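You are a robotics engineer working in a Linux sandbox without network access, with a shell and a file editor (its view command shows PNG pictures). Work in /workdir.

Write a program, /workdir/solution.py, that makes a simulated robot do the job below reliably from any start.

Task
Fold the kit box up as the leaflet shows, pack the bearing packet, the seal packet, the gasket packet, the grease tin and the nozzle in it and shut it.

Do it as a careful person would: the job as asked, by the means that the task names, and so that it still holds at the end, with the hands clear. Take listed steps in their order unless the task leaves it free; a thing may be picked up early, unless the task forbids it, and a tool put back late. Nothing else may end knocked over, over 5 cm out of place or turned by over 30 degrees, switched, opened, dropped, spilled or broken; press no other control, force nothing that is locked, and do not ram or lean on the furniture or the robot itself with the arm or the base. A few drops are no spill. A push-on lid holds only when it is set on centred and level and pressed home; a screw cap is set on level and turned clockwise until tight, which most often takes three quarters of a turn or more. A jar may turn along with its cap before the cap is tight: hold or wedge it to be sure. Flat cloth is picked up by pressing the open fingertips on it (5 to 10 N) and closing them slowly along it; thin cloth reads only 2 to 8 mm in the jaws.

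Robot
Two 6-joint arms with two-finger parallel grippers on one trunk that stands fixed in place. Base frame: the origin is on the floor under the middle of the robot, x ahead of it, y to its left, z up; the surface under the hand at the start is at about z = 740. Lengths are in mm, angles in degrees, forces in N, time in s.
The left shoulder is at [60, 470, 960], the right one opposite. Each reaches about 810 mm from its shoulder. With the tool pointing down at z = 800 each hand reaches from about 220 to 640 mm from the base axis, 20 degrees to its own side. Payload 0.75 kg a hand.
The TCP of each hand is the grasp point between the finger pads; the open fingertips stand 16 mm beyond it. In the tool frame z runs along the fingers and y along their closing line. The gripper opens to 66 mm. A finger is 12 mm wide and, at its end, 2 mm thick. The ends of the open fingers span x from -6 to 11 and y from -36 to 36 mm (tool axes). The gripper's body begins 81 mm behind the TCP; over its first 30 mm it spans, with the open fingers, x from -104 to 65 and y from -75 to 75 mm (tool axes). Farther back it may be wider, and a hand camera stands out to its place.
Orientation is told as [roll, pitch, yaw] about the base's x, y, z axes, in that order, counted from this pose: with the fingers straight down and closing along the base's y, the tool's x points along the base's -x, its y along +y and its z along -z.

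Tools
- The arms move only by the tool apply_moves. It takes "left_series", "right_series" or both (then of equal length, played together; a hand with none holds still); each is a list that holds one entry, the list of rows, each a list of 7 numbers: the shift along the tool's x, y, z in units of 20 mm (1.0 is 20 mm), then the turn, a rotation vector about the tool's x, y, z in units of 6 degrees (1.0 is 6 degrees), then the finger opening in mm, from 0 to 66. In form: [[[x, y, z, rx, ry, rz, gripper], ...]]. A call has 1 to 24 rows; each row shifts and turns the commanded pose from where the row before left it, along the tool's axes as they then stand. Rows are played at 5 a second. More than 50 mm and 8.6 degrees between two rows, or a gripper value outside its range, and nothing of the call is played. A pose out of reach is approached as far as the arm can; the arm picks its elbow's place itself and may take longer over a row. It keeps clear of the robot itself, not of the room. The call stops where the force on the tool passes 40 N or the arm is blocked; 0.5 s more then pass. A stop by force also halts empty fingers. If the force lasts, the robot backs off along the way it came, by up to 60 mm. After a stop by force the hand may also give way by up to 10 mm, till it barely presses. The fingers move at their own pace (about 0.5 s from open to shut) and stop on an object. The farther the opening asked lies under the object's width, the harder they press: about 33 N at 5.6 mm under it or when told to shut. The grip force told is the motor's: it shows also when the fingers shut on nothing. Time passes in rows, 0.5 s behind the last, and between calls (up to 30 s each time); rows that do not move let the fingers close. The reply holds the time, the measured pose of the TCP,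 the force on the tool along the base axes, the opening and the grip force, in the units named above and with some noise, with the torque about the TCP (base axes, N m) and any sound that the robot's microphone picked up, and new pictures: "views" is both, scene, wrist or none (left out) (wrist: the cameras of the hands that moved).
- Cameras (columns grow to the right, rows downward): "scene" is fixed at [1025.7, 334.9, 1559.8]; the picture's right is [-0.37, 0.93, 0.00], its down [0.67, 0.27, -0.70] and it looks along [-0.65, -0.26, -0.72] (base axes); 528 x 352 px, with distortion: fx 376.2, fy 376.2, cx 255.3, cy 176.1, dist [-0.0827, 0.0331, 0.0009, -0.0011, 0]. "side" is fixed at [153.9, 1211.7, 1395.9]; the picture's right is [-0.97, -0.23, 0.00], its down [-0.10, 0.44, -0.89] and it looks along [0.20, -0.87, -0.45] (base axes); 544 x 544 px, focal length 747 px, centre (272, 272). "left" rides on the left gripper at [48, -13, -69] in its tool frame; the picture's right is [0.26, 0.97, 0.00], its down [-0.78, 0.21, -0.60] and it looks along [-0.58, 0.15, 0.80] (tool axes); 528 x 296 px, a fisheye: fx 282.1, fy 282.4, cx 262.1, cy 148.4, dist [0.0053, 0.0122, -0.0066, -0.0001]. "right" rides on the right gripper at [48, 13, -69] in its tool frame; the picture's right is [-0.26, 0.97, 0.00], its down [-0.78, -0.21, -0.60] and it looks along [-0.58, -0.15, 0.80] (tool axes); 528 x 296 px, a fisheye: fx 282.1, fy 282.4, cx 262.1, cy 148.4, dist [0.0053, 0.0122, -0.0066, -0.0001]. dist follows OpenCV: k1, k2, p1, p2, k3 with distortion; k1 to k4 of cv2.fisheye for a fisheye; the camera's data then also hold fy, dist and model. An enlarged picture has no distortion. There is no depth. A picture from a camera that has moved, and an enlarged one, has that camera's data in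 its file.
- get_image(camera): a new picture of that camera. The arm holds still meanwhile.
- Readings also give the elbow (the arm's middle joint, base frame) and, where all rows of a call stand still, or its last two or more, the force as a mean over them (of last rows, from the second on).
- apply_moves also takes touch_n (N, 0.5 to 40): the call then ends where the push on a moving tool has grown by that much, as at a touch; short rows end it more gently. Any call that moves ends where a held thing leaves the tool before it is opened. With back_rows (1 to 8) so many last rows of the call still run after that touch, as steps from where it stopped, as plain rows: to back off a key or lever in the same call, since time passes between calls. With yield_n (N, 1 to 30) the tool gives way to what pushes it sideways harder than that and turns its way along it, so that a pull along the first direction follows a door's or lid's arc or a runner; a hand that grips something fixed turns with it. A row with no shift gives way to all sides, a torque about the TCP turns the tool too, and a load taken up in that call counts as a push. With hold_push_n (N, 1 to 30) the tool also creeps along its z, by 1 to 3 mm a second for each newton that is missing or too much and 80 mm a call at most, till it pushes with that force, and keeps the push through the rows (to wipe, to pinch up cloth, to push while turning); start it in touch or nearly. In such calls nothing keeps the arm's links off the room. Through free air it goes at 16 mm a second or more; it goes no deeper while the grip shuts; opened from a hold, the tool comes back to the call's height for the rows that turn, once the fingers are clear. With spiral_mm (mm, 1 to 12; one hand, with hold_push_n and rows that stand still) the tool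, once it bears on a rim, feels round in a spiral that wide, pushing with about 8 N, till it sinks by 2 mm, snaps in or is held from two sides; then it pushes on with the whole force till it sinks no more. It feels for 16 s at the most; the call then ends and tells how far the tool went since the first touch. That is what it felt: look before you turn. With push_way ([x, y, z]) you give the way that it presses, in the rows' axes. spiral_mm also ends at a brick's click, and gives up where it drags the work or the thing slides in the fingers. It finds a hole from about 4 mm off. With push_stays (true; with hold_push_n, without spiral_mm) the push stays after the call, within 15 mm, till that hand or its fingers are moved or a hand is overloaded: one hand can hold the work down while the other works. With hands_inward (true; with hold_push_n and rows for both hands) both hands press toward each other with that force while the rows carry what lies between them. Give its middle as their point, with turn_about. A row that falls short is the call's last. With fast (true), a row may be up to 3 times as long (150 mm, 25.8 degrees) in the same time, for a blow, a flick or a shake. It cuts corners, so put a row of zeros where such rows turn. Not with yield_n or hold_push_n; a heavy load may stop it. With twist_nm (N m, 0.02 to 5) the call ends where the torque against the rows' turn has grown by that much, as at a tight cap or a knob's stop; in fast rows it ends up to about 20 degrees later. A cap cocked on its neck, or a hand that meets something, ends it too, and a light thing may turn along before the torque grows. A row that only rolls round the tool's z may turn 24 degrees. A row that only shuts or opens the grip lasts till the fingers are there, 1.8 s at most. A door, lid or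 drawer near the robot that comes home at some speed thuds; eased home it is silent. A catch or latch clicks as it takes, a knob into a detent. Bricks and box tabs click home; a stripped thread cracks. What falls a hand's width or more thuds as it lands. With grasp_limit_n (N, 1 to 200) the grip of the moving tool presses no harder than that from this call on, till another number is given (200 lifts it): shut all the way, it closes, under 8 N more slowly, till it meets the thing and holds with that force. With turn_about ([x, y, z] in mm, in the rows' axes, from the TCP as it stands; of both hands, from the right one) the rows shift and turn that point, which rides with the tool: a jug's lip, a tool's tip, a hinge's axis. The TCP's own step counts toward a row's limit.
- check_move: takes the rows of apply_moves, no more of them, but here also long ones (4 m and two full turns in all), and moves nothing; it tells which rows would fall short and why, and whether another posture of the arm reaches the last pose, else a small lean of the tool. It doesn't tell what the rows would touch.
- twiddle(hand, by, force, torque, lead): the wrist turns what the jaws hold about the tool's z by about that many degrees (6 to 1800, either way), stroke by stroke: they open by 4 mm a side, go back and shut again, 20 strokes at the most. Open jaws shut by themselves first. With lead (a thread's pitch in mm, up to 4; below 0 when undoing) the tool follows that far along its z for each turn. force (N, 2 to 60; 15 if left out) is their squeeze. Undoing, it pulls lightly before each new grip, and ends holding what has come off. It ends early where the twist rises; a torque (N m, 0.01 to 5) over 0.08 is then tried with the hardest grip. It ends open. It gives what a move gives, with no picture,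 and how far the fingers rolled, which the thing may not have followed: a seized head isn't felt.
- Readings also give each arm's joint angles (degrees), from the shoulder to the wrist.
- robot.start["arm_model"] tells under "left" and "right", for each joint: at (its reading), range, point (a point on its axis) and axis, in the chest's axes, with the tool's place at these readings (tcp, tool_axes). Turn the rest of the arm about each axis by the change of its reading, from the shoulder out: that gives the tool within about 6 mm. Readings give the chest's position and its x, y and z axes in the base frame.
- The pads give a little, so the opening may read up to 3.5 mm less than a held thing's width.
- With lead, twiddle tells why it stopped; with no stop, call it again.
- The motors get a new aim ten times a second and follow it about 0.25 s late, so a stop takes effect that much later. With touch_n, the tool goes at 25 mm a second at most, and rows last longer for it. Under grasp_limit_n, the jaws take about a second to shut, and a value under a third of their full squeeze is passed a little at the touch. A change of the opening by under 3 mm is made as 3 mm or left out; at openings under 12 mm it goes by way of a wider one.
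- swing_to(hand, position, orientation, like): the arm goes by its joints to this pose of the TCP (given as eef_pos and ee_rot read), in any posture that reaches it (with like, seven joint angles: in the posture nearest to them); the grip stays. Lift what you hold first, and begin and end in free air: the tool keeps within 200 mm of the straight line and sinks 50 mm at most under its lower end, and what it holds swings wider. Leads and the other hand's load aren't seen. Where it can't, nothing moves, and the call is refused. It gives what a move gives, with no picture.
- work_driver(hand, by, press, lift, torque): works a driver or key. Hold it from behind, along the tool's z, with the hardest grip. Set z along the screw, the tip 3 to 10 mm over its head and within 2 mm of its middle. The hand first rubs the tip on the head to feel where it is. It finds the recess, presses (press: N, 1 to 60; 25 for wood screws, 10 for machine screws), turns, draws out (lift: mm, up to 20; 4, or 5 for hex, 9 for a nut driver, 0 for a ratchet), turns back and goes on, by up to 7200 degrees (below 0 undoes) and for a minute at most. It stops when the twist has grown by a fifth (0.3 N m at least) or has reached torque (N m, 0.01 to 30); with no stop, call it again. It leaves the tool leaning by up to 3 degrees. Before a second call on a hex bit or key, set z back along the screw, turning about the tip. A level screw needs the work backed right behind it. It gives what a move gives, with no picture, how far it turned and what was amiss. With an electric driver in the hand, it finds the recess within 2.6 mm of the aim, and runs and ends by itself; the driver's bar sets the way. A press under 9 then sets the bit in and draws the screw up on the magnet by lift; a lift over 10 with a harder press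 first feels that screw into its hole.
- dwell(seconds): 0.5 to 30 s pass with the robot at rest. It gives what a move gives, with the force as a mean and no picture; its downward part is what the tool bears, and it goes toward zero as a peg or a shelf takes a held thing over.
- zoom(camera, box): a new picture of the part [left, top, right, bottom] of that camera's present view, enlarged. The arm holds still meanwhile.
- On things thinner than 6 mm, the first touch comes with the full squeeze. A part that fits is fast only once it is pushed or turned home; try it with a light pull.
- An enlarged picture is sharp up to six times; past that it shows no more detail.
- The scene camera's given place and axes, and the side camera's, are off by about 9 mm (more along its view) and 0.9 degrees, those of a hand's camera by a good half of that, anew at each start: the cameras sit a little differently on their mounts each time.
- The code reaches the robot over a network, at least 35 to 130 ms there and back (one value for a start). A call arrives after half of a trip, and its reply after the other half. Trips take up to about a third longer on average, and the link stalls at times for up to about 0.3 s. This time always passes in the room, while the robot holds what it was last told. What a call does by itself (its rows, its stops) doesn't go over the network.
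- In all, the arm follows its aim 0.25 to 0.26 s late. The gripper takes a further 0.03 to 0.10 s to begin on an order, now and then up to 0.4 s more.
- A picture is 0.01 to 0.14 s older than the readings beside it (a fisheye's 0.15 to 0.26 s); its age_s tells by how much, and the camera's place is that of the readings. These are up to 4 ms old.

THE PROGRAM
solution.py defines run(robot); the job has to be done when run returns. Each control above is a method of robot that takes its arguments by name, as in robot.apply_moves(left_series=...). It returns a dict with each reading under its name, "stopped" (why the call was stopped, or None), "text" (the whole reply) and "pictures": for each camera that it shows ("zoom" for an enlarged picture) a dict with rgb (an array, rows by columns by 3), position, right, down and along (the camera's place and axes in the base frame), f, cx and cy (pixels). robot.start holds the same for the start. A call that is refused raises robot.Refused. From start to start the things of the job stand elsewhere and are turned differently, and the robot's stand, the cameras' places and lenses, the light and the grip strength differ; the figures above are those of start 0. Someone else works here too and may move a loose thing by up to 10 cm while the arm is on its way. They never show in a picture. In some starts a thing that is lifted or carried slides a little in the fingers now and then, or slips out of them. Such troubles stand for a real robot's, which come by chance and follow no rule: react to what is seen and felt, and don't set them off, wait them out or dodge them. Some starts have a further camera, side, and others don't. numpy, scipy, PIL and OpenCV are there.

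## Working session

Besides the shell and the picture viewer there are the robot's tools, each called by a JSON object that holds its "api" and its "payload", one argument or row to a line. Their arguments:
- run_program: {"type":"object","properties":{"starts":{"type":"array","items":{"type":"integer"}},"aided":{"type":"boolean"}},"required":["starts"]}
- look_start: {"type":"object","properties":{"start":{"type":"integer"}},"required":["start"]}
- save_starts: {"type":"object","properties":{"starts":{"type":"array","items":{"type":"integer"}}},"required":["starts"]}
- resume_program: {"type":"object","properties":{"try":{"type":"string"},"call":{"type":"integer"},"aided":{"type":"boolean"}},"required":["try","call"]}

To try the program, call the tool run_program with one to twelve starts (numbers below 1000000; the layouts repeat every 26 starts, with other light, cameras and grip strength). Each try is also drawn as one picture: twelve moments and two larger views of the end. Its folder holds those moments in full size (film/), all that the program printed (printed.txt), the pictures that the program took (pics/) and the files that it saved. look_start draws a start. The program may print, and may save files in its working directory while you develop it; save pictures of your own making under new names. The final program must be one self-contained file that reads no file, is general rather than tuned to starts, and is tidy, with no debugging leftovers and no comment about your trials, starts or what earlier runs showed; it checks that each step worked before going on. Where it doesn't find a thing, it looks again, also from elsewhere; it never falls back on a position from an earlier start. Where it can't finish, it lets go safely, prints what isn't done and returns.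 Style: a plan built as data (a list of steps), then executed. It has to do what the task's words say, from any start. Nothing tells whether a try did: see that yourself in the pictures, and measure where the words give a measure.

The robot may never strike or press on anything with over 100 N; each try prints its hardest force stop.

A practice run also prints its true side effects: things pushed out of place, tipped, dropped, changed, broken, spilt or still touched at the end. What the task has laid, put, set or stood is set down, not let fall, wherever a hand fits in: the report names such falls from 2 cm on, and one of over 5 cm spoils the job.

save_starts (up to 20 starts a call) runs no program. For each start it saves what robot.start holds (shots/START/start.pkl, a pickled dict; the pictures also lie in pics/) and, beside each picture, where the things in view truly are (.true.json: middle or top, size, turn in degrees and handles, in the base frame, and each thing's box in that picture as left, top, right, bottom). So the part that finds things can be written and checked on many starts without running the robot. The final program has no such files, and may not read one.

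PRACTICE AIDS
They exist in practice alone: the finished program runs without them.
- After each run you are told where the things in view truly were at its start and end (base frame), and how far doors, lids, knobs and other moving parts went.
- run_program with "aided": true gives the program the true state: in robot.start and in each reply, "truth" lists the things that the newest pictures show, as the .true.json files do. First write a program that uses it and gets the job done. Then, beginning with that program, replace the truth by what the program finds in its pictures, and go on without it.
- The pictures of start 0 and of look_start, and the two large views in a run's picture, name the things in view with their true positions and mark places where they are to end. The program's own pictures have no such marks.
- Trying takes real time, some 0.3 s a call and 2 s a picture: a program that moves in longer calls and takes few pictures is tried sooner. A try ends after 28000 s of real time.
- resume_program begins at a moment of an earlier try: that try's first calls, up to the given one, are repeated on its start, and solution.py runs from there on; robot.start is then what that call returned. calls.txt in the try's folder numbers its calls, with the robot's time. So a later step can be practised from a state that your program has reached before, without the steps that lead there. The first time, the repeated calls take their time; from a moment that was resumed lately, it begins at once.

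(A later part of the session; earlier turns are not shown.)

{"api": "run_program", "payload": {
  "starts": [0,1,2,5,10,15],
  "aided": true
}}

```text
start 0: the program ran to its end; ended at 2669 s after 1216 calls; force stops 2, the hardest at 53 N; side effects: none; picture: runs/061_start0/film.png
truly, at the start (base frame, mm): kit box middle [395.0, 81.0, 741.0], turned -178.0 degrees; bearing packet middle [542.0, 337.0, 754.0], turned 144.0 degrees; kit box inside top [395.0, 80.0, 743.0], turned -178.0 degrees; seal packet middle [380.0, 363.0, 753.0], turned 2.0 degrees; gasket packet middle [480.0, 474.0, 749.0], turned 61.0 degrees; grease tin middle [295.0, -305.0, 751.0], turned -36.0 degrees; nozzle middle [463.0, -413.0, 755.0], turned -95.0 degrees; kit box back wall middle [398.0, -24.0, 741.0], turned to -0.0 degrees (shut 90.0, open 0.0); kit box right back ear middle [288.0, -26.0, 741.0], turned to 0.0 degrees (shut 90.0, open 0.0); kit box lid middle [401.0, -124.0, 741.0], turned to 0.0 degrees (shut 90.0, open 0.0); kit box right lid wing middle [301.0, -130.0, 741.0], turned to 0.0 degrees (shut 90.0, open 0.0); kit box inner wall middle [391.0, 240.0, 741.0], turned to 0.0 degrees (shut 90.0, open 0.0); kit box right side middle [285.0, 78.0, 741.0], turned to 0.0 degrees (shut 90.0, open 0.0); kit box wall top middle [392.0, 213.0, 741.0], turned to -0.0 degrees (shut 90.0, open 0.0); kit box left back ear middle [508.0, -20.0, 741.0], turned to 0.0 degrees (shut 90.0, open 0.0); kit box front wall middle [392.0, 187.0, 741.0], turned to -0.0 degrees (shut 90.0, open 0.0)
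truly, at the end (base frame, mm): kit box middle [409.0, 1.0, 741.0], turned 176.0 degrees; bearing packet middle [361.0, 16.0, 757.0], turned 176.0 degrees; kit box inside top [409.0, -1.0, 743.0], turned 176.0 degrees; seal packet middle [417.0, 23.0, 756.0], turned -3.0 degrees; gasket packet middle [464.0, 14.0, 752.0], turned 86.0 degrees; grease tin middle [373.0, -33.0, 754.0], turned 16.0 degrees; kit box right front ear middle [356.0, 83.0, 765.0], turned to 89.6 degrees (shut 90.0, open 0.0); kit box wall top middle [414.0, 79.0, 789.0], turned to 82.5 degrees (shut 90.0, open 0.0); kit box right back ear middle [344.0, -74.0, 765.0], turned to 89.5 degrees (shut 90.0, open 0.0); kit box front wall middle [414.0, 83.0, 765.0], turned to 89.4 degrees (shut 90.0, open 0.0); kit box back wall middle [404.0, -81.0, 765.0], turned to 88.5 degrees (shut 90.0, open 0.0); kit box inner wall middle [413.0, 76.0, 766.0], turned to 96.5 degrees (shut 90.0, open 0.0); kit box lid flap middle [413.0, 71.0, 763.0], turned to 85.9 degrees (shut 90.0, open 0.0); kit box left front ear middle [471.0, 76.0, 765.0], turned to 89.6 degrees (shut 90.0, open 0.0); kit box left back ear middle [464.0, -81.0, 765.0], turned to 89.5 degrees (shut 90.0, open 0.0); kit box right side middle [322.0, 6.0, 765.0], turned to 89.5 degrees (shut 90.0, open 0.0)
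truly, parts that move: kit box back wall turns from 90 (shut) to 0 (open) degrees: -0 at the start, -0.3 to 88.5 on the way, 88.5 at the end; kit box right back ear turns from 90 (shut) to 0 (open) degrees: 0 at the start, -20.8 to 165.7 on the way, 89.5 at the end; kit box lid turns from 90 (shut) to 0 (open) degrees: 0 at the start, -1.3 to 94 on the way, 94 at the end; kit box right lid wing turns from 90 (shut) to 0 (open) degrees: 0 at the start, 0 to 167.6 on the way, 89.7 at the end; kit box inner wall turns from 90 (shut) to 0 (open) degrees: 0 at the start, 0 to 154.5 on the way, 96.5 at the end; kit box right side turns from 90 (shut) to 0 (open) degrees: 0 at the start, 0 to 145.3 on the way, 89.5 at the end; kit box wall top turns from 90 (shut) to 0 (open) degrees: -0 at the start, -2.9 to 83.3 on the way, 82.5 at the end; kit box left back ear turns from 90 (shut) to 0 (open) degrees: 0 at the start, -7.7 to 168.7 on the way, 89.5 at the end
fold the front wall up: the front wall doesn't stay up
fold the wall top and the inner wall down till the tabs click: the inner wall hasn't come down over the ears
fold the wall top and the inner wall down till the tabs click: stopped in row 3 (left hand): the force on the tool passed its limit at 53 N (the readings are from after the stop); the commanded pose is now the measured one
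The box is folded, packed and shut.

start 1: the program ran to its end; ended at 1790 s after 806 calls; force stops 2, the hardest at 50 N; side effects: none; picture: runs/061_start1/film.png
truly, at the start (base frame, mm): kit box middle [414.0, 128.0, 741.0], turned -156.0 degrees; bearing packet middle [665.0, 352.0, 754.0], turned -160.0 degrees; kit box inside top [414.0, 127.0, 743.0], turned -156.0 degrees; seal packet middle [365.0, 356.0, 753.0], turned -67.0 degrees; gasket packet middle [541.0, 308.0, 749.0], turned -144.0 degrees; grease tin middle [656.0, -299.0, 751.0], turned -83.0 degrees; nozzle middle [434.0, -235.0, 755.0], turned -120.0 degrees; kit box inner wall middle [348.0, 273.0, 741.0], turned to 0.0 degrees (shut 90.0, open 0.0); kit box wall top middle [359.0, 249.0, 741.0], turned to -0.0 degrees (shut 90.0, open 0.0); kit box right back ear middle [357.0, -12.0, 741.0], turned to 0.0 degrees (shut 90.0, open 0.0); kit box front wall middle [370.0, 224.0, 741.0], turned to -0.0 degrees (shut 90.0, open 0.0); kit box right lid wing middle [409.0, -103.0, 741.0], turned to 0.0 degrees (shut 90.0, open 0.0); kit box left front ear middle [470.0, 272.0, 741.0], turned to -0.0 degrees (shut 90.0, open 0.0); kit box right side middle [313.0, 83.0, 741.0], turned to 0.0 degrees (shut 90.0, open 0.0); kit box right front ear middle [269.0, 181.0, 741.0], turned to -0.0 degrees (shut 90.0, open 0.0); kit box back wall middle [457.0, 33.0, 741.0], turned to -0.0 degrees (shut 90.0, open 0.0)
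truly, at the end (base frame, mm): kit box middle [395.0, 5.0, 741.0], turned 179.0 degrees; bearing packet middle [665.0, 352.0, 754.0], turned -160.0 degrees; kit box inside top [395.0, 3.0, 743.0], turned 179.0 degrees; seal packet middle [377.0, 415.0, 753.0], turned -97.0 degrees; gasket packet middle [541.0, 308.0, 749.0], turned -144.0 degrees; grease tin middle [656.0, -299.0, 751.0], turned -83.0 degrees; nozzle middle [543.0, -366.0, 755.0], turned -139.0 degrees; kit box lid flap middle [388.0, -296.0, 742.0], turned to 0.2 degrees (shut 90.0, open 0.0); kit box right lid wing middle [290.0, -201.0, 742.0], turned to 1.3 degrees (shut 90.0, open 0.0); kit box lid middle [390.0, -201.0, 742.0], turned to -0.3 degrees (shut 90.0, open 0.0); kit box wall top middle [397.0, 116.0, 782.0], turned to 15.6 degrees (shut 90.0, open 0.0); kit box left lid wing middle [490.0, -206.0, 742.0], turned to 1.2 degrees (shut 90.0, open 0.0); kit box inner wall middle [397.0, 96.0, 794.0], turned to 90.0 degrees (shut 90.0, open 0.0); kit box right front ear middle [337.0, 85.0, 767.0], turned to 88.2 degrees (shut 90.0, open 0.0); kit box front wall middle [397.0, 101.0, 760.0], turned to 52.5 degrees (shut 90.0, open 0.0); kit box right back ear middle [331.0, -74.0, 767.0], turned to 85.7 degrees (shut 90.0, open 0.0)
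truly, parts that move: kit box inner wall turns from 90 (shut) to 0 (open) degrees: 0 at the start, -0.1 to 154.5 on the way, 90 at the end; kit box wall top turns from 90 (shut) to 0 (open) degrees: -0 at the start, -5.2 to 34 on the way, 15.6 at the end; kit box right back ear turns from 90 (shut) to 0 (open) degrees: 0 at the start, -17.7 to 165.2 on the way, 85.7 at the end; kit box front wall turns from 90 (shut) to 0 (open) degrees: -0 at the start, -3.4 to 91.1 on the way, 52.5 at the end; kit box right lid wing turns from 90 (shut) to 0 (open) degrees: 0 at the start, 0 to 1.4 on the way, 1.3 at the end; kit box left front ear turns from 90 (shut) to 0 (open) degrees: -0 at the start, -5.7 to 169.3 on the way, 85.8 at the end; kit box right side turns from 90 (shut) to 0 (open) degrees: 0 at the start, 0 to 144.3 on the way, 85 at the end; kit box right front ear turns from 90 (shut) to 0 (open) degrees: -0 at the start, -17.4 to 166.3 on the way, 88.2 at the end
fold the wall top and the inner wall down till the tabs click: the inner wall hasn't come down over the ears
fold the wall top and the inner wall down till the tabs click: the inner wall hasn't come down over the ears
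fold the wall top and the inner wall down till the tabs click: stopped in row 3 (left hand): the force on the tool passed its limit at 50 N (the readings are from after the stop); the commanded pose is now the measured one
fold the wall top and the inner wall down till the tabs click: stopped in row 1 (right hand): the force on the tool passed its limit at 40 N (the readings are from after the stop); the commanded pose is now the measured one
Not done: fold the wall top and the inner wall down till the tabs click; crease the lid flap; crease the near wing; crease the far wing; fold the back wall up; pack the bearing packet; pack the seal packet; pack the gasket packet; pack the grease tin; pack the nozzle; shut the lid; take the hands clear

start 2: the program ran to its end; ended at 2383 s after 1110 calls; force stops 2, the hardest at 48 N; side effects: none; picture: runs/061_start2/film.png
truly, at the start (base frame, mm): kit box middle [395.0, 45.0, 741.0], turned -156.0 degrees; bearing packet middle [448.0, 333.0, 754.0], turned 103.0 degrees; kit box inside top [396.0, 44.0, 743.0], turned -156.0 degrees; seal packet middle [535.0, 347.0, 753.0], turned -6.0 degrees; gasket packet middle [323.0, 309.0, 749.0], turned -157.0 degrees; grease tin middle [635.0, -231.0, 751.0], turned -159.0 degrees; nozzle middle [328.0, -231.0, 755.0], turned 135.0 degrees; kit box right side middle [294.0, 0.0, 741.0], turned to 0.0 degrees (shut 90.0, open 0.0); kit box right back ear middle [338.0, -95.0, 741.0], turned to 0.0 degrees (shut 90.0, open 0.0); kit box left front ear middle [451.0, 188.0, 741.0], turned to -0.0 degrees (shut 90.0, open 0.0); kit box inner wall middle [329.0, 190.0, 741.0], turned to 0.0 degrees (shut 90.0, open 0.0); kit box back wall middle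 [438.0, -51.0, 741.0], turned to -0.0 degrees (shut 90.0, open 0.0); kit box wall top middle [340.0, 166.0, 741.0], turned to -0.0 degrees (shut 90.0, open 0.0); kit box right front ear middle [250.0, 98.0, 741.0], turned to -0.0 degrees (shut 90.0, open 0.0); kit box right lid wing middle [389.0, -186.0, 741.0], turned to 0.0 degrees (shut 90.0, open 0.0); kit box front wall middle [351.0, 141.0, 741.0], turned to -0.0 degrees (shut 90.0, open 0.0)
truly, at the end (base frame, mm): kit box middle [384.0, -3.0, 741.0], turned 176.0 degrees; bearing packet middle [338.0, 18.0, 757.0], turned 86.0 degrees; kit box inside top [384.0, -4.0, 743.0], turned 176.0 degrees; seal packet middle [389.0, 18.0, 756.0], turned -4.0 degrees; gasket packet middle [439.0, 12.0, 752.0], turned -93.0 degrees; grease tin middle [350.0, -34.0, 754.0], turned -87.0 degrees; nozzle middle [410.0, -44.0, 758.0], turned 167.0 degrees; kit box right back ear middle [319.0, -77.0, 765.0], turned to 89.7 degrees (shut 90.0, open 0.0); kit box right front ear middle [332.0, 79.0, 765.0], turned to 89.6 degrees (shut 90.0, open 0.0); kit box back wall middle [379.0, -84.0, 765.0], turned to 90.1 degrees (shut 90.0, open 0.0); kit box wall top middle [389.0, 76.0, 789.0], turned to 80.5 degrees (shut 90.0, open 0.0); kit box front wall middle [389.0, 79.0, 765.0], turned to 89.5 degrees (shut 90.0, open 0.0); kit box inner wall middle [389.0, 72.0, 766.0], turned to 98.5 degrees (shut 90.0, open 0.0); kit box left back ear middle [439.0, -84.0, 765.0], turned to 90.1 degrees (shut 90.0, open 0.0); kit box lid flap middle [389.0, 69.0, 763.0], turned to 87.9 degrees (shut 90.0, open 0.0); kit box left front ear middle [446.0, 72.0, 765.0], turned to 89.6 degrees (shut 90.0, open 0.0)
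truly, parts that move: kit box right side turns from 90 (shut) to 0 (open) degrees: 0 at the start, 0 to 144.9 on the way, 89.4 at the end; kit box right back ear turns from 90 (shut) to 0 (open) degrees: 0 at the start, -19.2 to 167.9 on the way, 89.7 at the end; kit box left front ear turns from 90 (shut) to 0 (open) degrees: -0 at the start, -8.9 to 167.5 on the way, 89.6 at the end; kit box inner wall turns from 90 (shut) to 0 (open) degrees: 0 at the start, 0 to 154.5 on the way, 98.5 at the end; kit box back wall turns from 90 (shut) to 0 (open) degrees: -0 at the start, -1.3 to 90.1 on the way, 90.1 at the end; kit box wall top turns from 90 (shut) to 0 (open) degrees: -0 at the start, -4.6 to 81.8 on the way, 80.5 at the end; kit box right front ear turns from 90 (shut) to 0 (open) degrees: -0 at the start, -18.8 to 169.8 on the way, 89.6 at the end; kit box right lid wing turns from 90 (shut) to 0 (open) degrees: 0 at the start, 0 to 156.2 on the way, 87.7 at the end
fold the wall top and the inner wall down till the tabs click: the inner wall hasn't come down over the ears
fold the wall top and the inner wall down till the tabs click: the inner wall hasn't come down over the ears
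The box is folded, packed and shut.

start 5: the program ran to its end; ended at 2455 s after 1128 calls; force stops 3, the hardest at 48 N; side effects: none; picture: runs/061_start5/film.png
truly, at the start (base frame, mm): kit box middle [472.0, 83.0, 741.0], turned -176.0 degrees; bearing packet middle [448.0, 432.0, 754.0], turned 118.0 degrees; kit box inside top [473.0, 81.0, 743.0], turned -176.0 degrees; seal packet middle [708.0, 240.0, 753.0], turned -50.0 degrees; gasket packet middle [370.0, 349.0, 749.0], turned -18.0 degrees; grease tin middle [381.0, -286.0, 751.0], turned -176.0 degrees; nozzle middle [606.0, -236.0, 755.0], turned -124.0 degrees; kit box inner wall middle [461.0, 241.0, 741.0], turned to 0.0 degrees (shut 90.0, open 0.0); kit box wall top middle [463.0, 214.0, 741.0], turned to -0.0 degrees (shut 90.0, open 0.0); kit box front wall middle [465.0, 188.0, 741.0], turned to -0.0 degrees (shut 90.0, open 0.0); kit box right front ear middle [355.0, 182.0, 741.0], turned to -0.0 degrees (shut 90.0, open 0.0); kit box left front ear middle [574.0, 198.0, 741.0], turned to -0.0 degrees (shut 90.0, open 0.0); kit box right side middle [363.0, 75.0, 741.0], turned to 0.0 degrees (shut 90.0, open 0.0); kit box left side middle [582.0, 91.0, 741.0], turned to 0.0 degrees (shut 90.0, open 0.0); kit box right back ear middle [370.0, -30.0, 741.0], turned to 0.0 degrees (shut 90.0, open 0.0); kit box right lid wing middle [388.0, -132.0, 741.0], turned to 0.0 degrees (shut 90.0, open 0.0)
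truly, at the end (base frame, mm): kit box middle [392.0, -5.0, 741.0], turned 177.0 degrees; bearing packet middle [344.0, 21.0, 757.0], turned 87.0 degrees; kit box inside top [392.0, -7.0, 743.0], turned 177.0 degrees; seal packet middle [396.0, 17.0, 756.0], turned -3.0 degrees; gasket packet middle [445.0, 10.0, 752.0], turned 87.0 degrees; grease tin middle [355.0, -38.0, 754.0], turned -123.0 degrees; nozzle middle [415.0, -43.0, 758.0], turned -60.0 degrees; kit box right back ear middle [328.0, -81.0, 765.0], turned to 89.4 degrees (shut 90.0, open 0.0); kit box right front ear middle [338.0, 76.0, 765.0], turned to 89.6 degrees (shut 90.0, open 0.0); kit box wall top middle [396.0, 74.0, 789.0], turned to 84.4 degrees (shut 90.0, open 0.0); kit box back wall middle [388.0, -88.0, 765.0], turned to 87.1 degrees (shut 90.0, open 0.0); kit box front wall middle [396.0, 77.0, 765.0], turned to 89.4 degrees (shut 90.0, open 0.0); kit box lid flap middle [395.0, 65.0, 778.0], turned to 89.1 degrees (shut 90.0, open 0.0); kit box inner wall middle [395.0, 70.0, 766.0], turned to 94.7 degrees (shut 90.0, open 0.0); kit box left back ear middle [449.0, -86.0, 765.0], turned to 89.4 degrees (shut 90.0, open 0.0); kit box left front ear middle [453.0, 71.0, 765.0], turned to 89.6 degrees (shut 90.0, open 0.0)
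truly, parts that move: kit box inner wall turns from 90 (shut) to 0 (open) degrees: 0 at the start, -0.1 to 154.5 on the way, 94.7 at the end; kit box wall top turns from 90 (shut) to 0 (open) degrees: -0 at the start, -0.3 to 86 on the way, 84.4 at the end; kit box front wall turns from 90 (shut) to 0 (open) degrees: -0 at the start, -2.4 to 91.4 on the way, 89.4 at the end; kit box right front ear turns from 90 (shut) to 0 (open) degrees: -0 at the start, -25.1 to 164.8 on the way, 89.6 at the end; kit box left front ear turns from 90 (shut) to 0 (open) degrees: -0 at the start, -12.8 to 167.4 on the way, 89.6 at the end; kit box right side turns from 90 (shut) to 0 (open) degrees: 0 at the start, 0 to 146.9 on the way, 89.4 at the end; kit box left side turns from 90 (shut) to 0 (open) degrees: 0 at the start, 0 to 142.8 on the way, 89.4 at the end; kit box right back ear turns from 90 (shut) to 0 (open) degrees: 0 at the start, -25.5 to 165.4 on the way, 89.4 at the end
fold the wall top and the inner wall down till the tabs click: the inner wall hasn't come down over the ears
fold the wall top and the inner wall down till the tabs click: stopped in row 5 (left hand): the force on the tool passed its limit at 43 N (the readings are from after the stop); the commanded pose is now the measured one
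shut the lid: the lid isn't shut
The box is folded, packed and shut.

start 10: the program ran to its end; ended at 2315 s after 1088 calls; force stops 4, the hardest at 50 N; side effects: none; picture: runs/061_start10/film.png
truly, at the start (base frame, mm): kit box middle [354.0, 15.0, 741.0], turned 141.0 degrees; bearing packet middle [295.0, 320.0, 754.0], turned 11.0 degrees; kit box inside top [353.0, 14.0, 743.0], turned 141.0 degrees; seal packet middle [542.0, 386.0, 753.0], turned -61.0 degrees; gasket packet middle [466.0, 311.0, 749.0], turned -26.0 degrees; grease tin middle [468.0, -243.0, 751.0], turned 179.0 degrees; nozzle middle [434.0, -328.0, 755.0], turned 122.0 degrees; kit box left back ear middle [374.0, -136.0, 741.0], turned to 0.0 degrees (shut 90.0, open 0.0); kit box back wall middle [288.0, -67.0, 741.0], turned to -0.0 degrees (shut 90.0, open 0.0); kit box left lid wing middle [301.0, -210.0, 741.0], turned to 0.0 degrees (shut 90.0, open 0.0); kit box lid middle [225.0, -145.0, 741.0], turned to -0.0 degrees (shut 90.0, open 0.0); kit box left side middle [440.0, -54.0, 741.0], turned to 0.0 degrees (shut 90.0, open 0.0); kit box right back ear middle [203.0, 3.0, 741.0], turned to 0.0 degrees (shut 90.0, open 0.0); kit box right lid wing middle [145.0, -84.0, 741.0], turned to 0.0 degrees (shut 90.0, open 0.0); kit box lid flap middle [165.0, -219.0, 741.0], turned to 0.0 degrees (shut 90.0, open 0.0); kit box right front ear middle [336.0, 168.0, 741.0], turned to -0.0 degrees (shut 90.0, open 0.0)
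truly, at the end (base frame, mm): kit box middle [385.0, 8.0, 741.0], turned 180.0 degrees; bearing packet middle [340.0, 30.0, 757.0], turned 1.0 degrees; kit box inside top [385.0, 7.0, 743.0], turned 180.0 degrees; seal packet middle [391.0, 28.0, 756.0], turned -92.0 degrees; gasket packet middle [437.0, 21.0, 752.0], turned -92.0 degrees; grease tin middle [347.0, -33.0, 754.0], turned -125.0 degrees; kit box wall top middle [385.0, 87.0, 789.0], turned to 83.4 degrees (shut 90.0, open 0.0); kit box right front ear middle [328.0, 87.0, 765.0], turned to 89.6 degrees (shut 90.0, open 0.0); kit box front wall middle [385.0, 90.0, 765.0], turned to 89.4 degrees (shut 90.0, open 0.0); kit box right back ear middle [324.0, -70.0, 765.0], turned to 89.4 degrees (shut 90.0, open 0.0); kit box lid flap middle [385.0, 78.0, 775.0], turned to 88.5 degrees (shut 90.0, open 0.0); kit box inner wall middle [385.0, 83.0, 766.0], turned to 95.7 degrees (shut 90.0, open 0.0); kit box back wall middle [384.0, -75.0, 765.0], turned to 87.1 degrees (shut 90.0, open 0.0); kit box left front ear middle [443.0, 86.0, 765.0], turned to 89.6 degrees (shut 90.0, open 0.0); kit box right lid wing middle [302.0, 5.0, 773.0], turned to 88.0 degrees (shut 90.0, open 0.0); kit box right side middle [298.0, 9.0, 765.0], turned to 89.4 degrees (shut 90.0, open 0.0)
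truly, parts that move: kit box left back ear turns from 90 (shut) to 0 (open) degrees: 0 at the start, -11.3 to 165.5 on the way, 89.4 at the end; kit box back wall turns from 90 (shut) to 0 (open) degrees: -0 at the start, -1 to 87.1 on the way, 87.1 at the end; kit box left lid wing turns from 90 (shut) to 0 (open) degrees: 0 at the start, 0 to 165.6 on the way, 92.1 at the end; kit box lid turns from 90 (shut) to 0 (open) degrees: -0 at the start, -1.3 to 92.2 on the way, 90.7 at the end; kit box left side turns from 90 (shut) to 0 (open) degrees: 0 at the start, 0 to 142.3 on the way, 89.4 at the end; kit box right back ear turns from 90 (shut) to 0 (open) degrees: 0 at the start, -27.8 to 165.2 on the way, 89.4 at the end; kit box right lid wing turns from 90 (shut) to 0 (open) degrees: 0 at the start, 0 to 159 on the way, 88 at the end; kit box lid flap turns from 90 (shut) to 0 (open) degrees: 0 at the start, 0 to 146.9 on the way, 88.5 at the end
fold the wall top and the inner wall down till the tabs click: the inner wall hasn't come down over the ears
fold the wall top and the inner wall down till the tabs click: the inner wall hasn't come down over the ears
The box is folded, packed and shut.

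start 15: the program ran to its end; ended at 2482 s after 1162 calls; force stops 2, the hardest at 49 N; side effects: none; picture: runs/061_start15/film.png
truly, at the start (base frame, mm): kit box middle [408.0, 25.0, 741.0], turned -37.0 degrees; bearing packet middle [299.0, 398.0, 754.0], turned -152.0 degrees; kit box inside top [409.0, 26.0, 743.0], turned -37.0 degrees; seal packet middle [346.0, 284.0, 753.0], turned 7.0 degrees; gasket packet middle [464.0, 389.0, 749.0], turned -166.0 degrees; grease tin middle [456.0, -274.0, 751.0], turned 39.0 degrees; nozzle middle [368.0, -249.0, 755.0], turned -167.0 degrees; kit box front wall middle [344.0, -59.0, 741.0], turned to -0.0 degrees (shut 90.0, open 0.0); kit box wall top middle [328.0, -81.0, 741.0], turned to -0.0 degrees (shut 90.0, open 0.0); kit box inner wall middle [312.0, -102.0, 741.0], turned to 0.0 degrees (shut 90.0, open 0.0); kit box right front ear middle [431.0, -127.0, 741.0], turned to -0.0 degrees (shut 90.0, open 0.0); kit box left front ear middle [255.0, 6.0, 741.0], turned to -0.0 degrees (shut 90.0, open 0.0); kit box left back ear middle [383.0, 175.0, 741.0], turned to 0.0 degrees (shut 90.0, open 0.0); kit box right side middle [495.0, -42.0, 741.0], turned to 0.0 degrees (shut 90.0, open 0.0); kit box left lid wing middle [454.0, 251.0, 741.0], turned to 0.0 degrees (shut 90.0, open 0.0); kit box left side middle [320.0, 91.0, 741.0], turned to 0.0 degrees (shut 90.0, open 0.0)
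truly, at the end (base frame, mm): kit box middle [398.0, -1.0, 741.0], turned 2.0 degrees; bearing packet middle [348.0, 17.0, 757.0], turned -88.0 degrees; kit box inside top [398.0, 1.0, 743.0], turned 2.0 degrees; seal packet middle [406.0, 21.0, 756.0], turned 2.0 degrees; gasket packet middle [454.0, 15.0, 752.0], turned 93.0 degrees; grease tin middle [368.0, -42.0, 754.0], turned 91.0 degrees; nozzle middle [430.0, -34.0, 758.0], turned -105.0 degrees; kit box left front ear middle [344.0, -82.0, 765.0], turned to 89.6 degrees (shut 90.0, open 0.0); kit box wall top middle [401.0, -79.0, 789.0], turned to 84.2 degrees (shut 90.0, open 0.0); kit box left back ear middle [335.0, 75.0, 765.0], turned to 89.4 degrees (shut 90.0, open 0.0); kit box back wall middle [395.0, 82.0, 765.0], turned to 87.1 degrees (shut 90.0, open 0.0); kit box front wall middle [402.0, -83.0, 765.0], turned to 89.4 degrees (shut 90.0, open 0.0); kit box lid flap middle [401.0, -71.0, 775.0], turned to 88.5 degrees (shut 90.0, open 0.0); kit box inner wall middle [401.0, -76.0, 766.0], turned to 94.9 degrees (shut 90.0, open 0.0); kit box right back ear middle [455.0, 80.0, 765.0], turned to 89.4 degrees (shut 90.0, open 0.0); kit box right front ear middle [459.0, -77.0, 765.0], turned to 89.6 degrees (shut 90.0, open 0.0)
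truly, parts that move: kit box front wall turns from 90 (shut) to 0 (open) degrees: -0 at the start, -3 to 92.1 on the way, 89.4 at the end; kit box wall top turns from 90 (shut) to 0 (open) degrees: -0 at the start, -0.3 to 84.8 on the way, 84.2 at the end; kit box inner wall turns from 90 (shut) to 0 (open) degrees: 0 at the start, 0 to 154.4 on the way, 94.9 at the end; kit box right front ear turns from 90 (shut) to 0 (open) degrees: -0 at the start, -8.3 to 169.2 on the way, 89.6 at the end; kit box left front ear turns from 90 (shut) to 0 (open) degrees: -0 at the start, -25.9 to 169 on the way, 89.6 at the end; kit box left back ear turns from 90 (shut) to 0 (open) degrees: 0 at the start, -26.3 to 166.2 on the way, 89.4 at the end; kit box right side turns from 90 (shut) to 0 (open) degrees: 0 at the start, 0 to 140.8 on the way, 89.5 at the end; kit box left lid wing turns from 90 (shut) to 0 (open) degrees: 0 at the start, 0 to 155.7 on the way, 87.6 at the end
fold the front wall up: the front wall doesn't stay up
The box is folded, packed and shut.
```

```bash
cd /workdir; cp -r dev tmp/dev_061; for s in 1 2; do echo "#### $s"; sed -n '/^== 11 /,/^== 15 /p' runs/061_start$s/log.txt | cut -c1-210; done
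```

```text
#### 1
== 11 @514 1106s crease the inner wall
   lift 0 11 17 caught 58.2 end 53.8 7.8
531 look l [399 -21   1] e [-0.7 -0.2 -0.2] 0.86  IW=11/11
   slide miss [-1. -2.] [ 2. -0.]
   slide miss [-1. -2.] [ 2. -0.]
547 look l [397  -2   0] e [-0.3  0.3 -0.1] 0.86 
   lift 2 11 17 caught 58.8 end 49.8 7.9
   !! 556 stopped in row 2 (left hand): the held thing left the tool; the commanded pose is now the measured one
565 look l [396  -7   0] e [-0.5  0.3 -0.5] 0.87  IW=30/27
   fold 24 125 end 15.1 2.6
580 look l [395  -7   0] e [-1.2 -0.7 -0.2] 0.87  IW=69/63
== 12 @581 1241s crease the wall top
591  ~ flat [397  -6   0] FBE=87 FFE=88 IW=154 NBE=86 NFE=89 WT=25 | l [  1 103   6] e[2 4 1] w0.0 g25.5 r [  -2 -111    3] e[ 0 -1  0] w0.0 g20.1
599 look l [395  -6   0] e [-0.2 -0.  -0.2] 0.88  WT=9/11 IW=90/88
== 13 @600 1282s fold the front wall up
   !! 604 right hand out of reach, approached as far as the arm can: row 16 (row 16: the arm would meet the other arm; short by 4.
   !! 605 right hand out of reach, approached as far as the arm can: row 1 (row 1: the arm would meet the other arm; short by 26.0
   !! 606 right hand out of reach, approached as far as the arm can: row 1 (row 1: the arm would meet the other arm; short by 15.0
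617  ~ raised [401 -10   0] FBE=87 FFE=88 FW=80 IW=37 NBE=86 NFE=89 WT=8 | l [ 3 77 73] e[8 5 1] w2.2 g18.5 r [  -6 -127    3] e[ 0 -1  0] w0.0 g20.0
627 look l [400 -10   0] e [-0.5  0.2 -0.6] 0.87  FW=32/32 IW=66/66
== 14 @628 1339s fold the wall top and the inner wall down till the tabs click
639  ~ [74. 14. 81. 66.] [401 -10   0] FBE=87 FFE=88 FS=77 FW=38 IW=84 NBE=86 WT=11 | l [44 93 60] e[-1 -1 -1] w65.8 g0.0 r [   0 -107    3] e[1 3 0] w0.0 g19.8
641  ~ [ 79  22 100  62] [401 -10   0] FBE=87 FFE=88 FS=77 FW=38 IW=84 NBE=86 WT=11 | l [47 89 41] e[ 1  1 -3] w62.7 g0.1 r [   0 -107    3] e[1 3 0] w0.0 g19.1
643  ~ [ 86  35 105  36] [402 -11  -1] FBE=87 FFE=90 FS=78 FW=29 IW=138 NBE=86 WT=16 | l [48 86 29] e[ 6 10 -2] w36.7 g1.4 r [   1 -107    3] e[1 2 0] w0.0 g19.7
645  ~ [ 90  55 102  24] [402 -11  -1] FBE=87 FFE=88 FS=78 FW=27 IW=150 NBE=86 WT=17 | l [47 77 21] e[ 4  2 -1] w24.4 g0.8 r [   1 -107    3] e[1 2 0] w0.0 g20.0
650  ~ squeezed [402 -11  -1] FBE=87 FFE=88 FS=78 FW=28 IW=154 NBE=86 WT=17 | l [42 79 14] e[-1 -1 -4] w2.0 g32.9 r [   1 -106    3] e[1 2 0] w0.0 g19.8
TROUBLE 650 fold the wall top and the inner wall down till the tabs click - the inner wall hasn't come down over the ears []
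661 look l [401 -11  -1] e [-1.1 -0.3 -0.1] 0.89  FW=33/33 WT=20/11! IW=83/91! FS=77/77 FFE=90/88 FBE=87/87 NS=78/80 NFE=90/90 NBE=87/86
   slide miss [ 0. -1.] [-1.  0.]
   slide miss [ 0. -1.] [-1.  0.]
674 look l [397   1   0] e [-0.6  0.7 -0.4] 0.87  WT=20/11! IW=83/91!
682  ~ [ 74.  14. 109.  66.] [397   0   0] FBE=87 FFE=130 FS=88 FW=76 IW=100 NBE=86 WT=12 | l [46 91 51] e[ 1 -4  6] w65.5 g0.1 r [  -3 -110    3] e[-1 -1  0] w0.0 g19.6
684  ~ [ 79  22 100  62] [397   0   0] FBE=87 FFE=134 FS=92 FW=78 IW=100 NBE=86 WT=12 | l [46 87 49] e[ 1 -1  6] w62.2 g0.0 r [  -3 -110    3] e[-1 -1  0] w0.0 g19.1
686  ~ [ 86  35 105  36] [398  -1   0] FBE=87 FFE=135 FS=92 FW=82 IW=98 NBE=86 WT=12 | l [46 71 49] e[ 1 -5 18] w35.3 g1.0 r [  -3 -109    3] e[-1 -1  0] w0.0 g19.3
688  ~ [ 90  55 102  24] [398  -1   0] FBE=87 FFE=137 FS=92 FW=88 IW=103 NBE=86 WT=3 | l [47 68 48] e[ 2 -7 26] w32.8 g27.9 r [  -2 -109    3] e[-1 -1  0] w0.0 g20.1
693  ~ squeezed [398  -1   0] FBE=87 FFE=137 FS=92 FW=90 IW=104 NBE=86 | l [46 66 48] e[  1 -14  30] w28.3 g33.8 r [  -3 -109    3] e[-1 -1  0] w0.0 g19.2
696  ~ squeezed [398  -1   0] FBE=87 FFE=133 FS=92 FW=90 IW=109 NBE=86 WT=-4 | l [47 65 47] e[  2 -15  29] w31.6 g32.7 r [  -3 -109    3] e[-1 -1  0] w0.0 g19.4
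699  ~ squeezed [398  -1   0] FBE=87 FFE=128 FS=92 FW=89 IW=110 NBE=86 WT=-3 | l [48 66 46] e[  3 -14  28] w31.6 g32.8 r [  -3 -109    3] e[-1 -1  0] w0.0 g19.4
702  ~ squeezed [398  -1   0] FBE=87 FFE=122 FS=92 FW=88 IW=112 NBE=86 WT=-3 | l [48 67 46] e[  3 -13  28] w30.8 g33.0 r [  -3 -109    3] e[-1 -1  0] w0.0 g19.6
TROUBLE 704 fold the wall top and the inner wall down till the tabs click - the inner wall hasn't come down over the ears []
715 look l [395  -1   0] e [-1.4  0.9 -0.7] 0.83  FW=52/52 WT=20/5! IW=75/91! FS=77/78 FFE=90/88 FBE=87/87 NS=78/85! NFE=90/90 NBE=87/86
726  ~ [ 74.  14. 101.  66.] [397  -2   0] FBE=87 FFE=110 FS=82 FW=78 IW=100 NBE=86 WT=6 | l [44 92 54] e[-1 -3  4] w65.8 g0.1 r [  -1 -108    3] e[2 1 0] w0.0 g20.0
728  ~ [ 79  22 100  62] [397  -2   0] FBE=87 FFE=122 FS=89 FW=86 IW=101 NBE=86 WT=6 | l [44 83 49] e[-1 -6  5] w63.0 g0.3 r [  -1 -108    3] e[2 1 0] w0.0 g19.8
730  ~ [ 86  35 105  36] [397  -2   0] FBE=87 FFE=119 FS=92 FW=85 IW=105 NBE=86 WT=7 | l [44 70 46] e[-1 -5 15] w35.3 g0.1 r [  -1 -109    3] e[2 1 0] w0.0 g19.5
732  ~ [ 90  55 102  24] [397  -2   0] FBE=87 FFE=120 FS=92 FW=91 IW=112 NBE=86 WT=-3 | l [44 65 45] e[ 0 -8 23] w31.4 g29.2 r [   0 -109    3] e[2 1 0] w0.0 g19.0
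737  ~ squeezed [397  -2  -1] FBE=87 FFE=118 FS=92 FW=91 IW=114 NBE=86 WT=-4 | l [42 66 45] e[ -1 -13  27] w28.3 g32.8 r [   1 -109    3] e[2 1 0] w0.0 g19.5
740  ~ squeezed [398  -2  -1] FBE=87 FFE=114 FS=92 FW=91 IW=117 NBE=86 WT=-5 | l [43 66 43] e[  0 -14  25] w29.4 g32.8 r [   0 -109    3] e[2 1 0] w0.0 g19.9
   !! 741 left hand out of reach, approached as far as the arm can: row 1 (row 1: the arm can't take that pose from this posture; 
   !! 742 stopped in row 3 (left hand): the force on the tool passed its limit at 50 N (the readings are from after the stop); the
TROUBLE 742 fold the wall top and the inner wall down till the tabs click - stopped in row 3 (left hand): the force on the tool passed its limit at 50 N (the readings are from after the stop); the commanded pos
755 look l [397 -10  -2] e [-1.   0.5 -0.3] 0.79  FW=52/52 WT=20/10! IW=80/91! FS=77/78 FFE=90/86 FBE=87/87 NS=78/85! NFE=90/89 NBE=87/86
   slide miss [-0. -2.] [-2.  1.]
   slide miss [-0. -2.] [-2.  1.]
768 look l [398   2   0] e [-1.1  0.9 -0.6] 0.79  WT=20/10! IW=81/91! NS=78/85!
776  ~ [ 74.  14. 107.  66.] [399   1   0] FBE=87 FFE=118 FS=86 FW=85 IW=95 NBE=86 WT=10 | l [44 90 51] e[-1 -6  5] w65.8 g0.0 r [  -2 -109    3] e[0 0 0] w0.0 g19.5
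778  ~ [ 79  22 100  62] [399   1   0] FBE=87 FFE=123 FS=90 FW=88 IW=96 NBE=86 WT=10 | l [44 85 49] e[-1 -4  5] w63.0 g0.0 r [  -2 -109    3] e[0 0 0] w0.0 g20.2
780  ~ [ 86  35 105  36] [399   1   0] FBE=87 FFE=119 FS=92 FW=87 IW=101 NBE=86 WT=11 | l [45 70 46] e[ 0 -5 15] w35.0 g0.0 r [  -2 -109    3] e[0 0 0] w0.0 g19.7
782  ~ [ 90  55 102  24] [399   1   0] FBE=87 FFE=119 FS=92 FW=91 IW=110 NBE=86 | l [45 65 45] e[ 0 -8 23] w30.2 g19.2 r [  -2 -110    3] e[0 0 0] w0.0 g19.5
787  ~ squeezed [399   1   0] FBE=87 FFE=116 FS=92 FW=91 IW=114 NBE=86 WT=-3 | l [44 66 45] e[  0 -13  27] w27.2 g33.3 r [  -2 -110    3] e[0 0 0] w0.0 g19.9
790  ~ squeezed [399   1   0] FBE=87 FFE=112 FS=92 FW=91 IW=118 NBE=86 WT=-4 | l [45 66 43] e[  1 -13  25] w28.0 g33.1 r [  -2 -110    3] e[0 0 0] w0.0 g19.3
793  ~ squeezed [399   1   0] FBE=87 FFE=106 FS=92 FW=91 IW=123 NBE=86 WT=-5 | l [46 66 41] e[  1 -12  23] w26.6 g33.0 r [  -2 -109    3] e[0 0 0] w0.0 g20.0
796  ~ squeezed [399   1   0] FBE=87 FFE=100 FS=92 FW=91 IW=130 NBE=86 WT=-4 | l [46 68 38] e[  1 -11  20] w24.1 g33.0 r [  -2 -109    3] e[0 0 0] w0.0 g19.6
   !! 798 stopped in row 1 (right hand): the force on the tool passed its limit at 40 N (the readings are from after the stop); th
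TROUBLE 798 fold the wall top and the inner wall down till the tabs click - stopped in row 1 (right hand): the force on the tool passed its limit at 40 N (the readings are from after the stop); the commanded po
END @806 1733s cpu 68
#### 2
== 11 @509 1075s crease the inner wall
   lift 0 11 17 caught 61.9 end 56.2 8.1
   !! 521 stopped in row 2 (left hand): the held thing left the tool; the commanded pose is now the measured one
530 look l [399  -7   3] e [-0.   0.4  0.1] 0.89  IW=16/13
   lift 6 11 17 caught 58.3 end 49.0 8.6
547 look l [394 -23   1] e [ 0.4  0.4 -0.3] 0.9  IW=30/30
   slide miss [-0. -1.] [-1.  1.]
   slide miss [-0. -1.] [-1.  1.]
560 look l [396  -2   1] e [-0.   0.  -0.9] 0.9 
   fold 25 125 end 16.6 0.7
577 look l [393   1   1] e [ 0.4 -0.4 -0.2] 0.88  IW=74/69
== 12 @578 1213s crease the wall top
587  ~ flat [393   1   1] FBE=91 FFE=87 IW=154 NBE=87 NFE=90 WT=25 | l [  1 103   6] e[0 3 1] w0.0 g24.0 r [  -1 -110    3] e[-1  0  0] w0.0 g21.4
595 look l [394   1   1] e [ 0.7 -0.  -0.1] 0.9  WT=9/11 IW=90/88
== 13 @596 1254s fold the front wall up
   !! 600 right hand out of reach, approached as far as the arm can: row 17 (row 17: the arm would meet the other arm; short by 6.
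   !! 601 right hand out of reach, approached as far as the arm can: row 1 (row 1: the arm would meet the other arm; short by 30.0
   !! 602 right hand out of reach, approached as far as the arm can: row 1 (row 1: the arm would meet the other arm; short by 16.0
614  ~ raised [399  -2   2] FBE=91 FFE=88 FW=84 IW=33 NBE=87 NFE=90 WT=8 | l [ 1 74 72] e[5 3 1] w2.2 g16.6 r [  -5 -126    3] e[3 1 0] w0.0 g21.6
624 look l [400  -1   2] e [ 0.7  0.4 -0.6] 0.88  FW=36/37 IW=63/63
== 14 @625 1313s fold the wall top and the inner wall down till the tabs click
633  ~ [74. 14. 78. 66.] [399  -2   2] FBE=91 FFE=88 FS=76 FW=40 IW=81 NBE=87 WT=11 | l [46 93 60] e[-1 -2 -3] w65.9 g0.0 r [  -1 -109    3] e[0 0 0] w0.0 g20.9
635  ~ [ 79  22 100  62] [399  -2   2] FBE=91 FFE=88 FS=76 FW=40 IW=81 NBE=87 WT=11 | l [47 89 41] e[ 0  1 -3] w63.0 g1.0 r [  -1 -109    3] e[0 0 0] w0.0 g21.1
637  ~ [ 86  35 105  36] [401  -3   1] FBE=91 FFE=90 FS=78 FW=27 IW=138 NBE=87 WT=17 | l [47 82 28] e[ 4  6 -3] w36.0 g0.8 r [   0 -109    3] e[ 0 -1  0] w0.0 g20.9
639  ~ [ 90  55 102  24] [401  -3   1] FBE=91 FFE=89 FS=78 FW=29 IW=150 NBE=87 WT=17 | l [47 76 20] e[ 3  1 -2] w24.5 g0.5 r [   0 -109    3] e[ 0 -1  0] w0.0 g21.0
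   !! 643 stopped in row 3 (left hand): the held thing left the tool; the commanded pose is now the measured one
645  ~ squeezed [401  -2   1] FBE=91 FFE=90 FS=77 FW=23 IW=151 NBE=87 WT=17 | l [37 79 13] e[-6 -1 -5] w2.9 g3.1 r [   0 -110    3] e[1 0 0] w0.0 g20.8
TROUBLE 645 fold the wall top and the inner wall down till the tabs click - the inner wall hasn't come down over the ears []
658 look l [401  -2   1] e [ 0.4 -0.1 -0. ] 0.93  FW=18/19 WT=20/11! IW=84/91! FS=76/77 FFE=89/88 FBE=91/91 NS=81/82 NFE=90/90 NBE=87/87
668  ~ [ 74.  14. 110.  66.] [401  -2   1] FBE=91 FFE=132 FS=89 FW=69 IW=103 NBE=87 WT=12 | l [46 92 50] e[ 0 -3  6] w65.9 g0.1 r [   0 -109    3] e[0 1 0] w0.0 g21.5
670  ~ [ 79  22 100  62] [401  -2   1] FBE=91 FFE=136 FS=92 FW=71 IW=104 NBE=87 WT=12 | l [46 88 49] e[0 0 5] w61.6 g0.0 r [   0 -109    3] e[0 1 0] w0.0 g21.2
672  ~ [ 86  35 105  36] [401  -2   1] FBE=91 FFE=138 FS=92 FW=75 IW=102 NBE=87 WT=11 | l [47 74 49] e[ 2  0 18] w41.0 g15.1 r [   1 -109    3] e[0 1 0] w0.0 g21.2
674  ~ [ 90  55 102  24] [402  -2   1] FBE=91 FFE=144 FS=92 FW=91 IW=101 NBE=87 | l [48 65 49] e[ 4 -8 27] w32.4 g20.8 r [   0 -109    3] e[0 1 0] w0.0 g21.7
679  ~ squeezed [402  -2   1] FBE=91 FFE=143 FS=92 FW=91 IW=102 NBE=87 | l [48 65 49] e[  3 -13  31] w29.5 g30.9 r [  -1 -109    3] e[0 1 0] w0.0 g21.0
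682  ~ squeezed [402  -2   1] FBE=91 FFE=139 FS=92 FW=91 IW=108 NBE=87 WT=-5 | l [48 65 48] e[  4 -14  30] w32.4 g30.4 r [  -1 -109    3] e[0 1 0] w0.0 g21.2
685  ~ squeezed [402  -2   1] FBE=91 FFE=135 FS=92 FW=90 IW=108 NBE=87 WT=-4 | l [49 66 48] e[  4 -13  30] w31.7 g31.0 r [  -1 -109    3] e[0 1 0] w0.0 g21.0
688  ~ squeezed [402  -2   1] FBE=91 FFE=131 FS=92 FW=90 IW=110 NBE=87 WT=-4 | l [49 65 47] e[  5 -13  29] w32.0 g31.2 r [  -1 -109    3] e[0 1 0] w0.0 g21.3
TROUBLE 690 fold the wall top and the inner wall down till the tabs click - the inner wall hasn't come down over the ears []
701 look l [400  -1   1] e [-1.3  2.3 -0. ] 0.9  FW=52/52 WT=20/5! IW=76/92! FS=76/81 FFE=89/88 FBE=91/91 NS=81/84 NFE=90/90 NBE=87/87
711  ~ [ 74.  14. 102.  66.] [401  -3   1] FBE=91 FFE=102 FS=83 FW=75 IW=103 NBE=87 WT=5 | l [44 92 53] e[ 0 -4  4] w65.5 g0.2 r [  -1 -108    3] e[0 0 0] w0.0 g21.4
713  ~ [ 79  22 100  62] [401  -3   1] FBE=91 FFE=107 FS=90 FW=79 IW=109 NBE=87 WT=6 | l [44 88 47] e[ 0 -3  3] w62.6 g0.1 r [  -1 -108    3] e[0 0 0] w0.0 g21.4
715  ~ [ 86  35 105  36] [401  -3   1] FBE=91 FFE=101 FS=92 FW=81 IW=114 NBE=87 WT=7 | l [45 72 42] e[ 1 -5 11] w35.6 g0.1 r [  -1 -108    3] e[0 0 0] w0.0 g21.1
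717  ~ [ 90  55 102  24] [401  -3   1] FBE=91 FFE=90 FS=86 FW=90 IW=128 NBE=87 WT=17 | l [44 70 26] e[ 0 -5  4] w24.8 g3.4 r [  -1 -108    4] e[0 0 1] w0.0 g21.1
722  ~ squeezed [401  -3   1] FBE=91 FFE=90 FS=88 FW=91 IW=122 NBE=87 WT=58 | l [44 78 23] e[ 1 -3  5] w7.9 g31.3 r [  -1 -108    4] e[0 0 1] w0.0 g21.2
728 look r [402  -1   1] e [ 0.3  0.7 -0.6] 0.91 
739  ~ pressed 79.0 [402  -3   1] FBE=91 FFE=90 FS=88 FW=90 IW=107 NBE=87 NFE=90 NS=88 WT=73 | l [45 77 19] e[ 2 -1  1] w9.4 g3.4 r [-64  80  53] e[3 0 2] w0.0 g24.2
741  ~ grip 0 [402  -3   1] FBE=91 FFE=90 FS=89 FW=90 IW=106 NBE=87 NFE=90 NS=89 WT=74 | l [45 77 19] e[ 2 -1  1] w8.3 g31.3 r [-64  80  53] e[3 0 2] w0.0 g24.0
   !! 742 heard: click, click
743  ~ grip 14 [402  -3   1] FBE=91 FFE=90 FS=89 FW=91 IW=99 NBE=87 NFE=90 NS=89 WT=82 | l [45 77 19] e[ 2 -1  1] w14.4 g0.0 r [-64  80  52] e[ 3 -1  1] w0.0 g23.5
752 look l [403  -1   0] e [-0.1  1.7 -0.2] 0.9  FW=92/90 WT=87/81! IW=106/98! FS=90/89 FFE=90/90 FBE=87/91 NS=90/89 NFE=90/90 NBE=87/87
== 15 @753 1618s crease the lid flap
```

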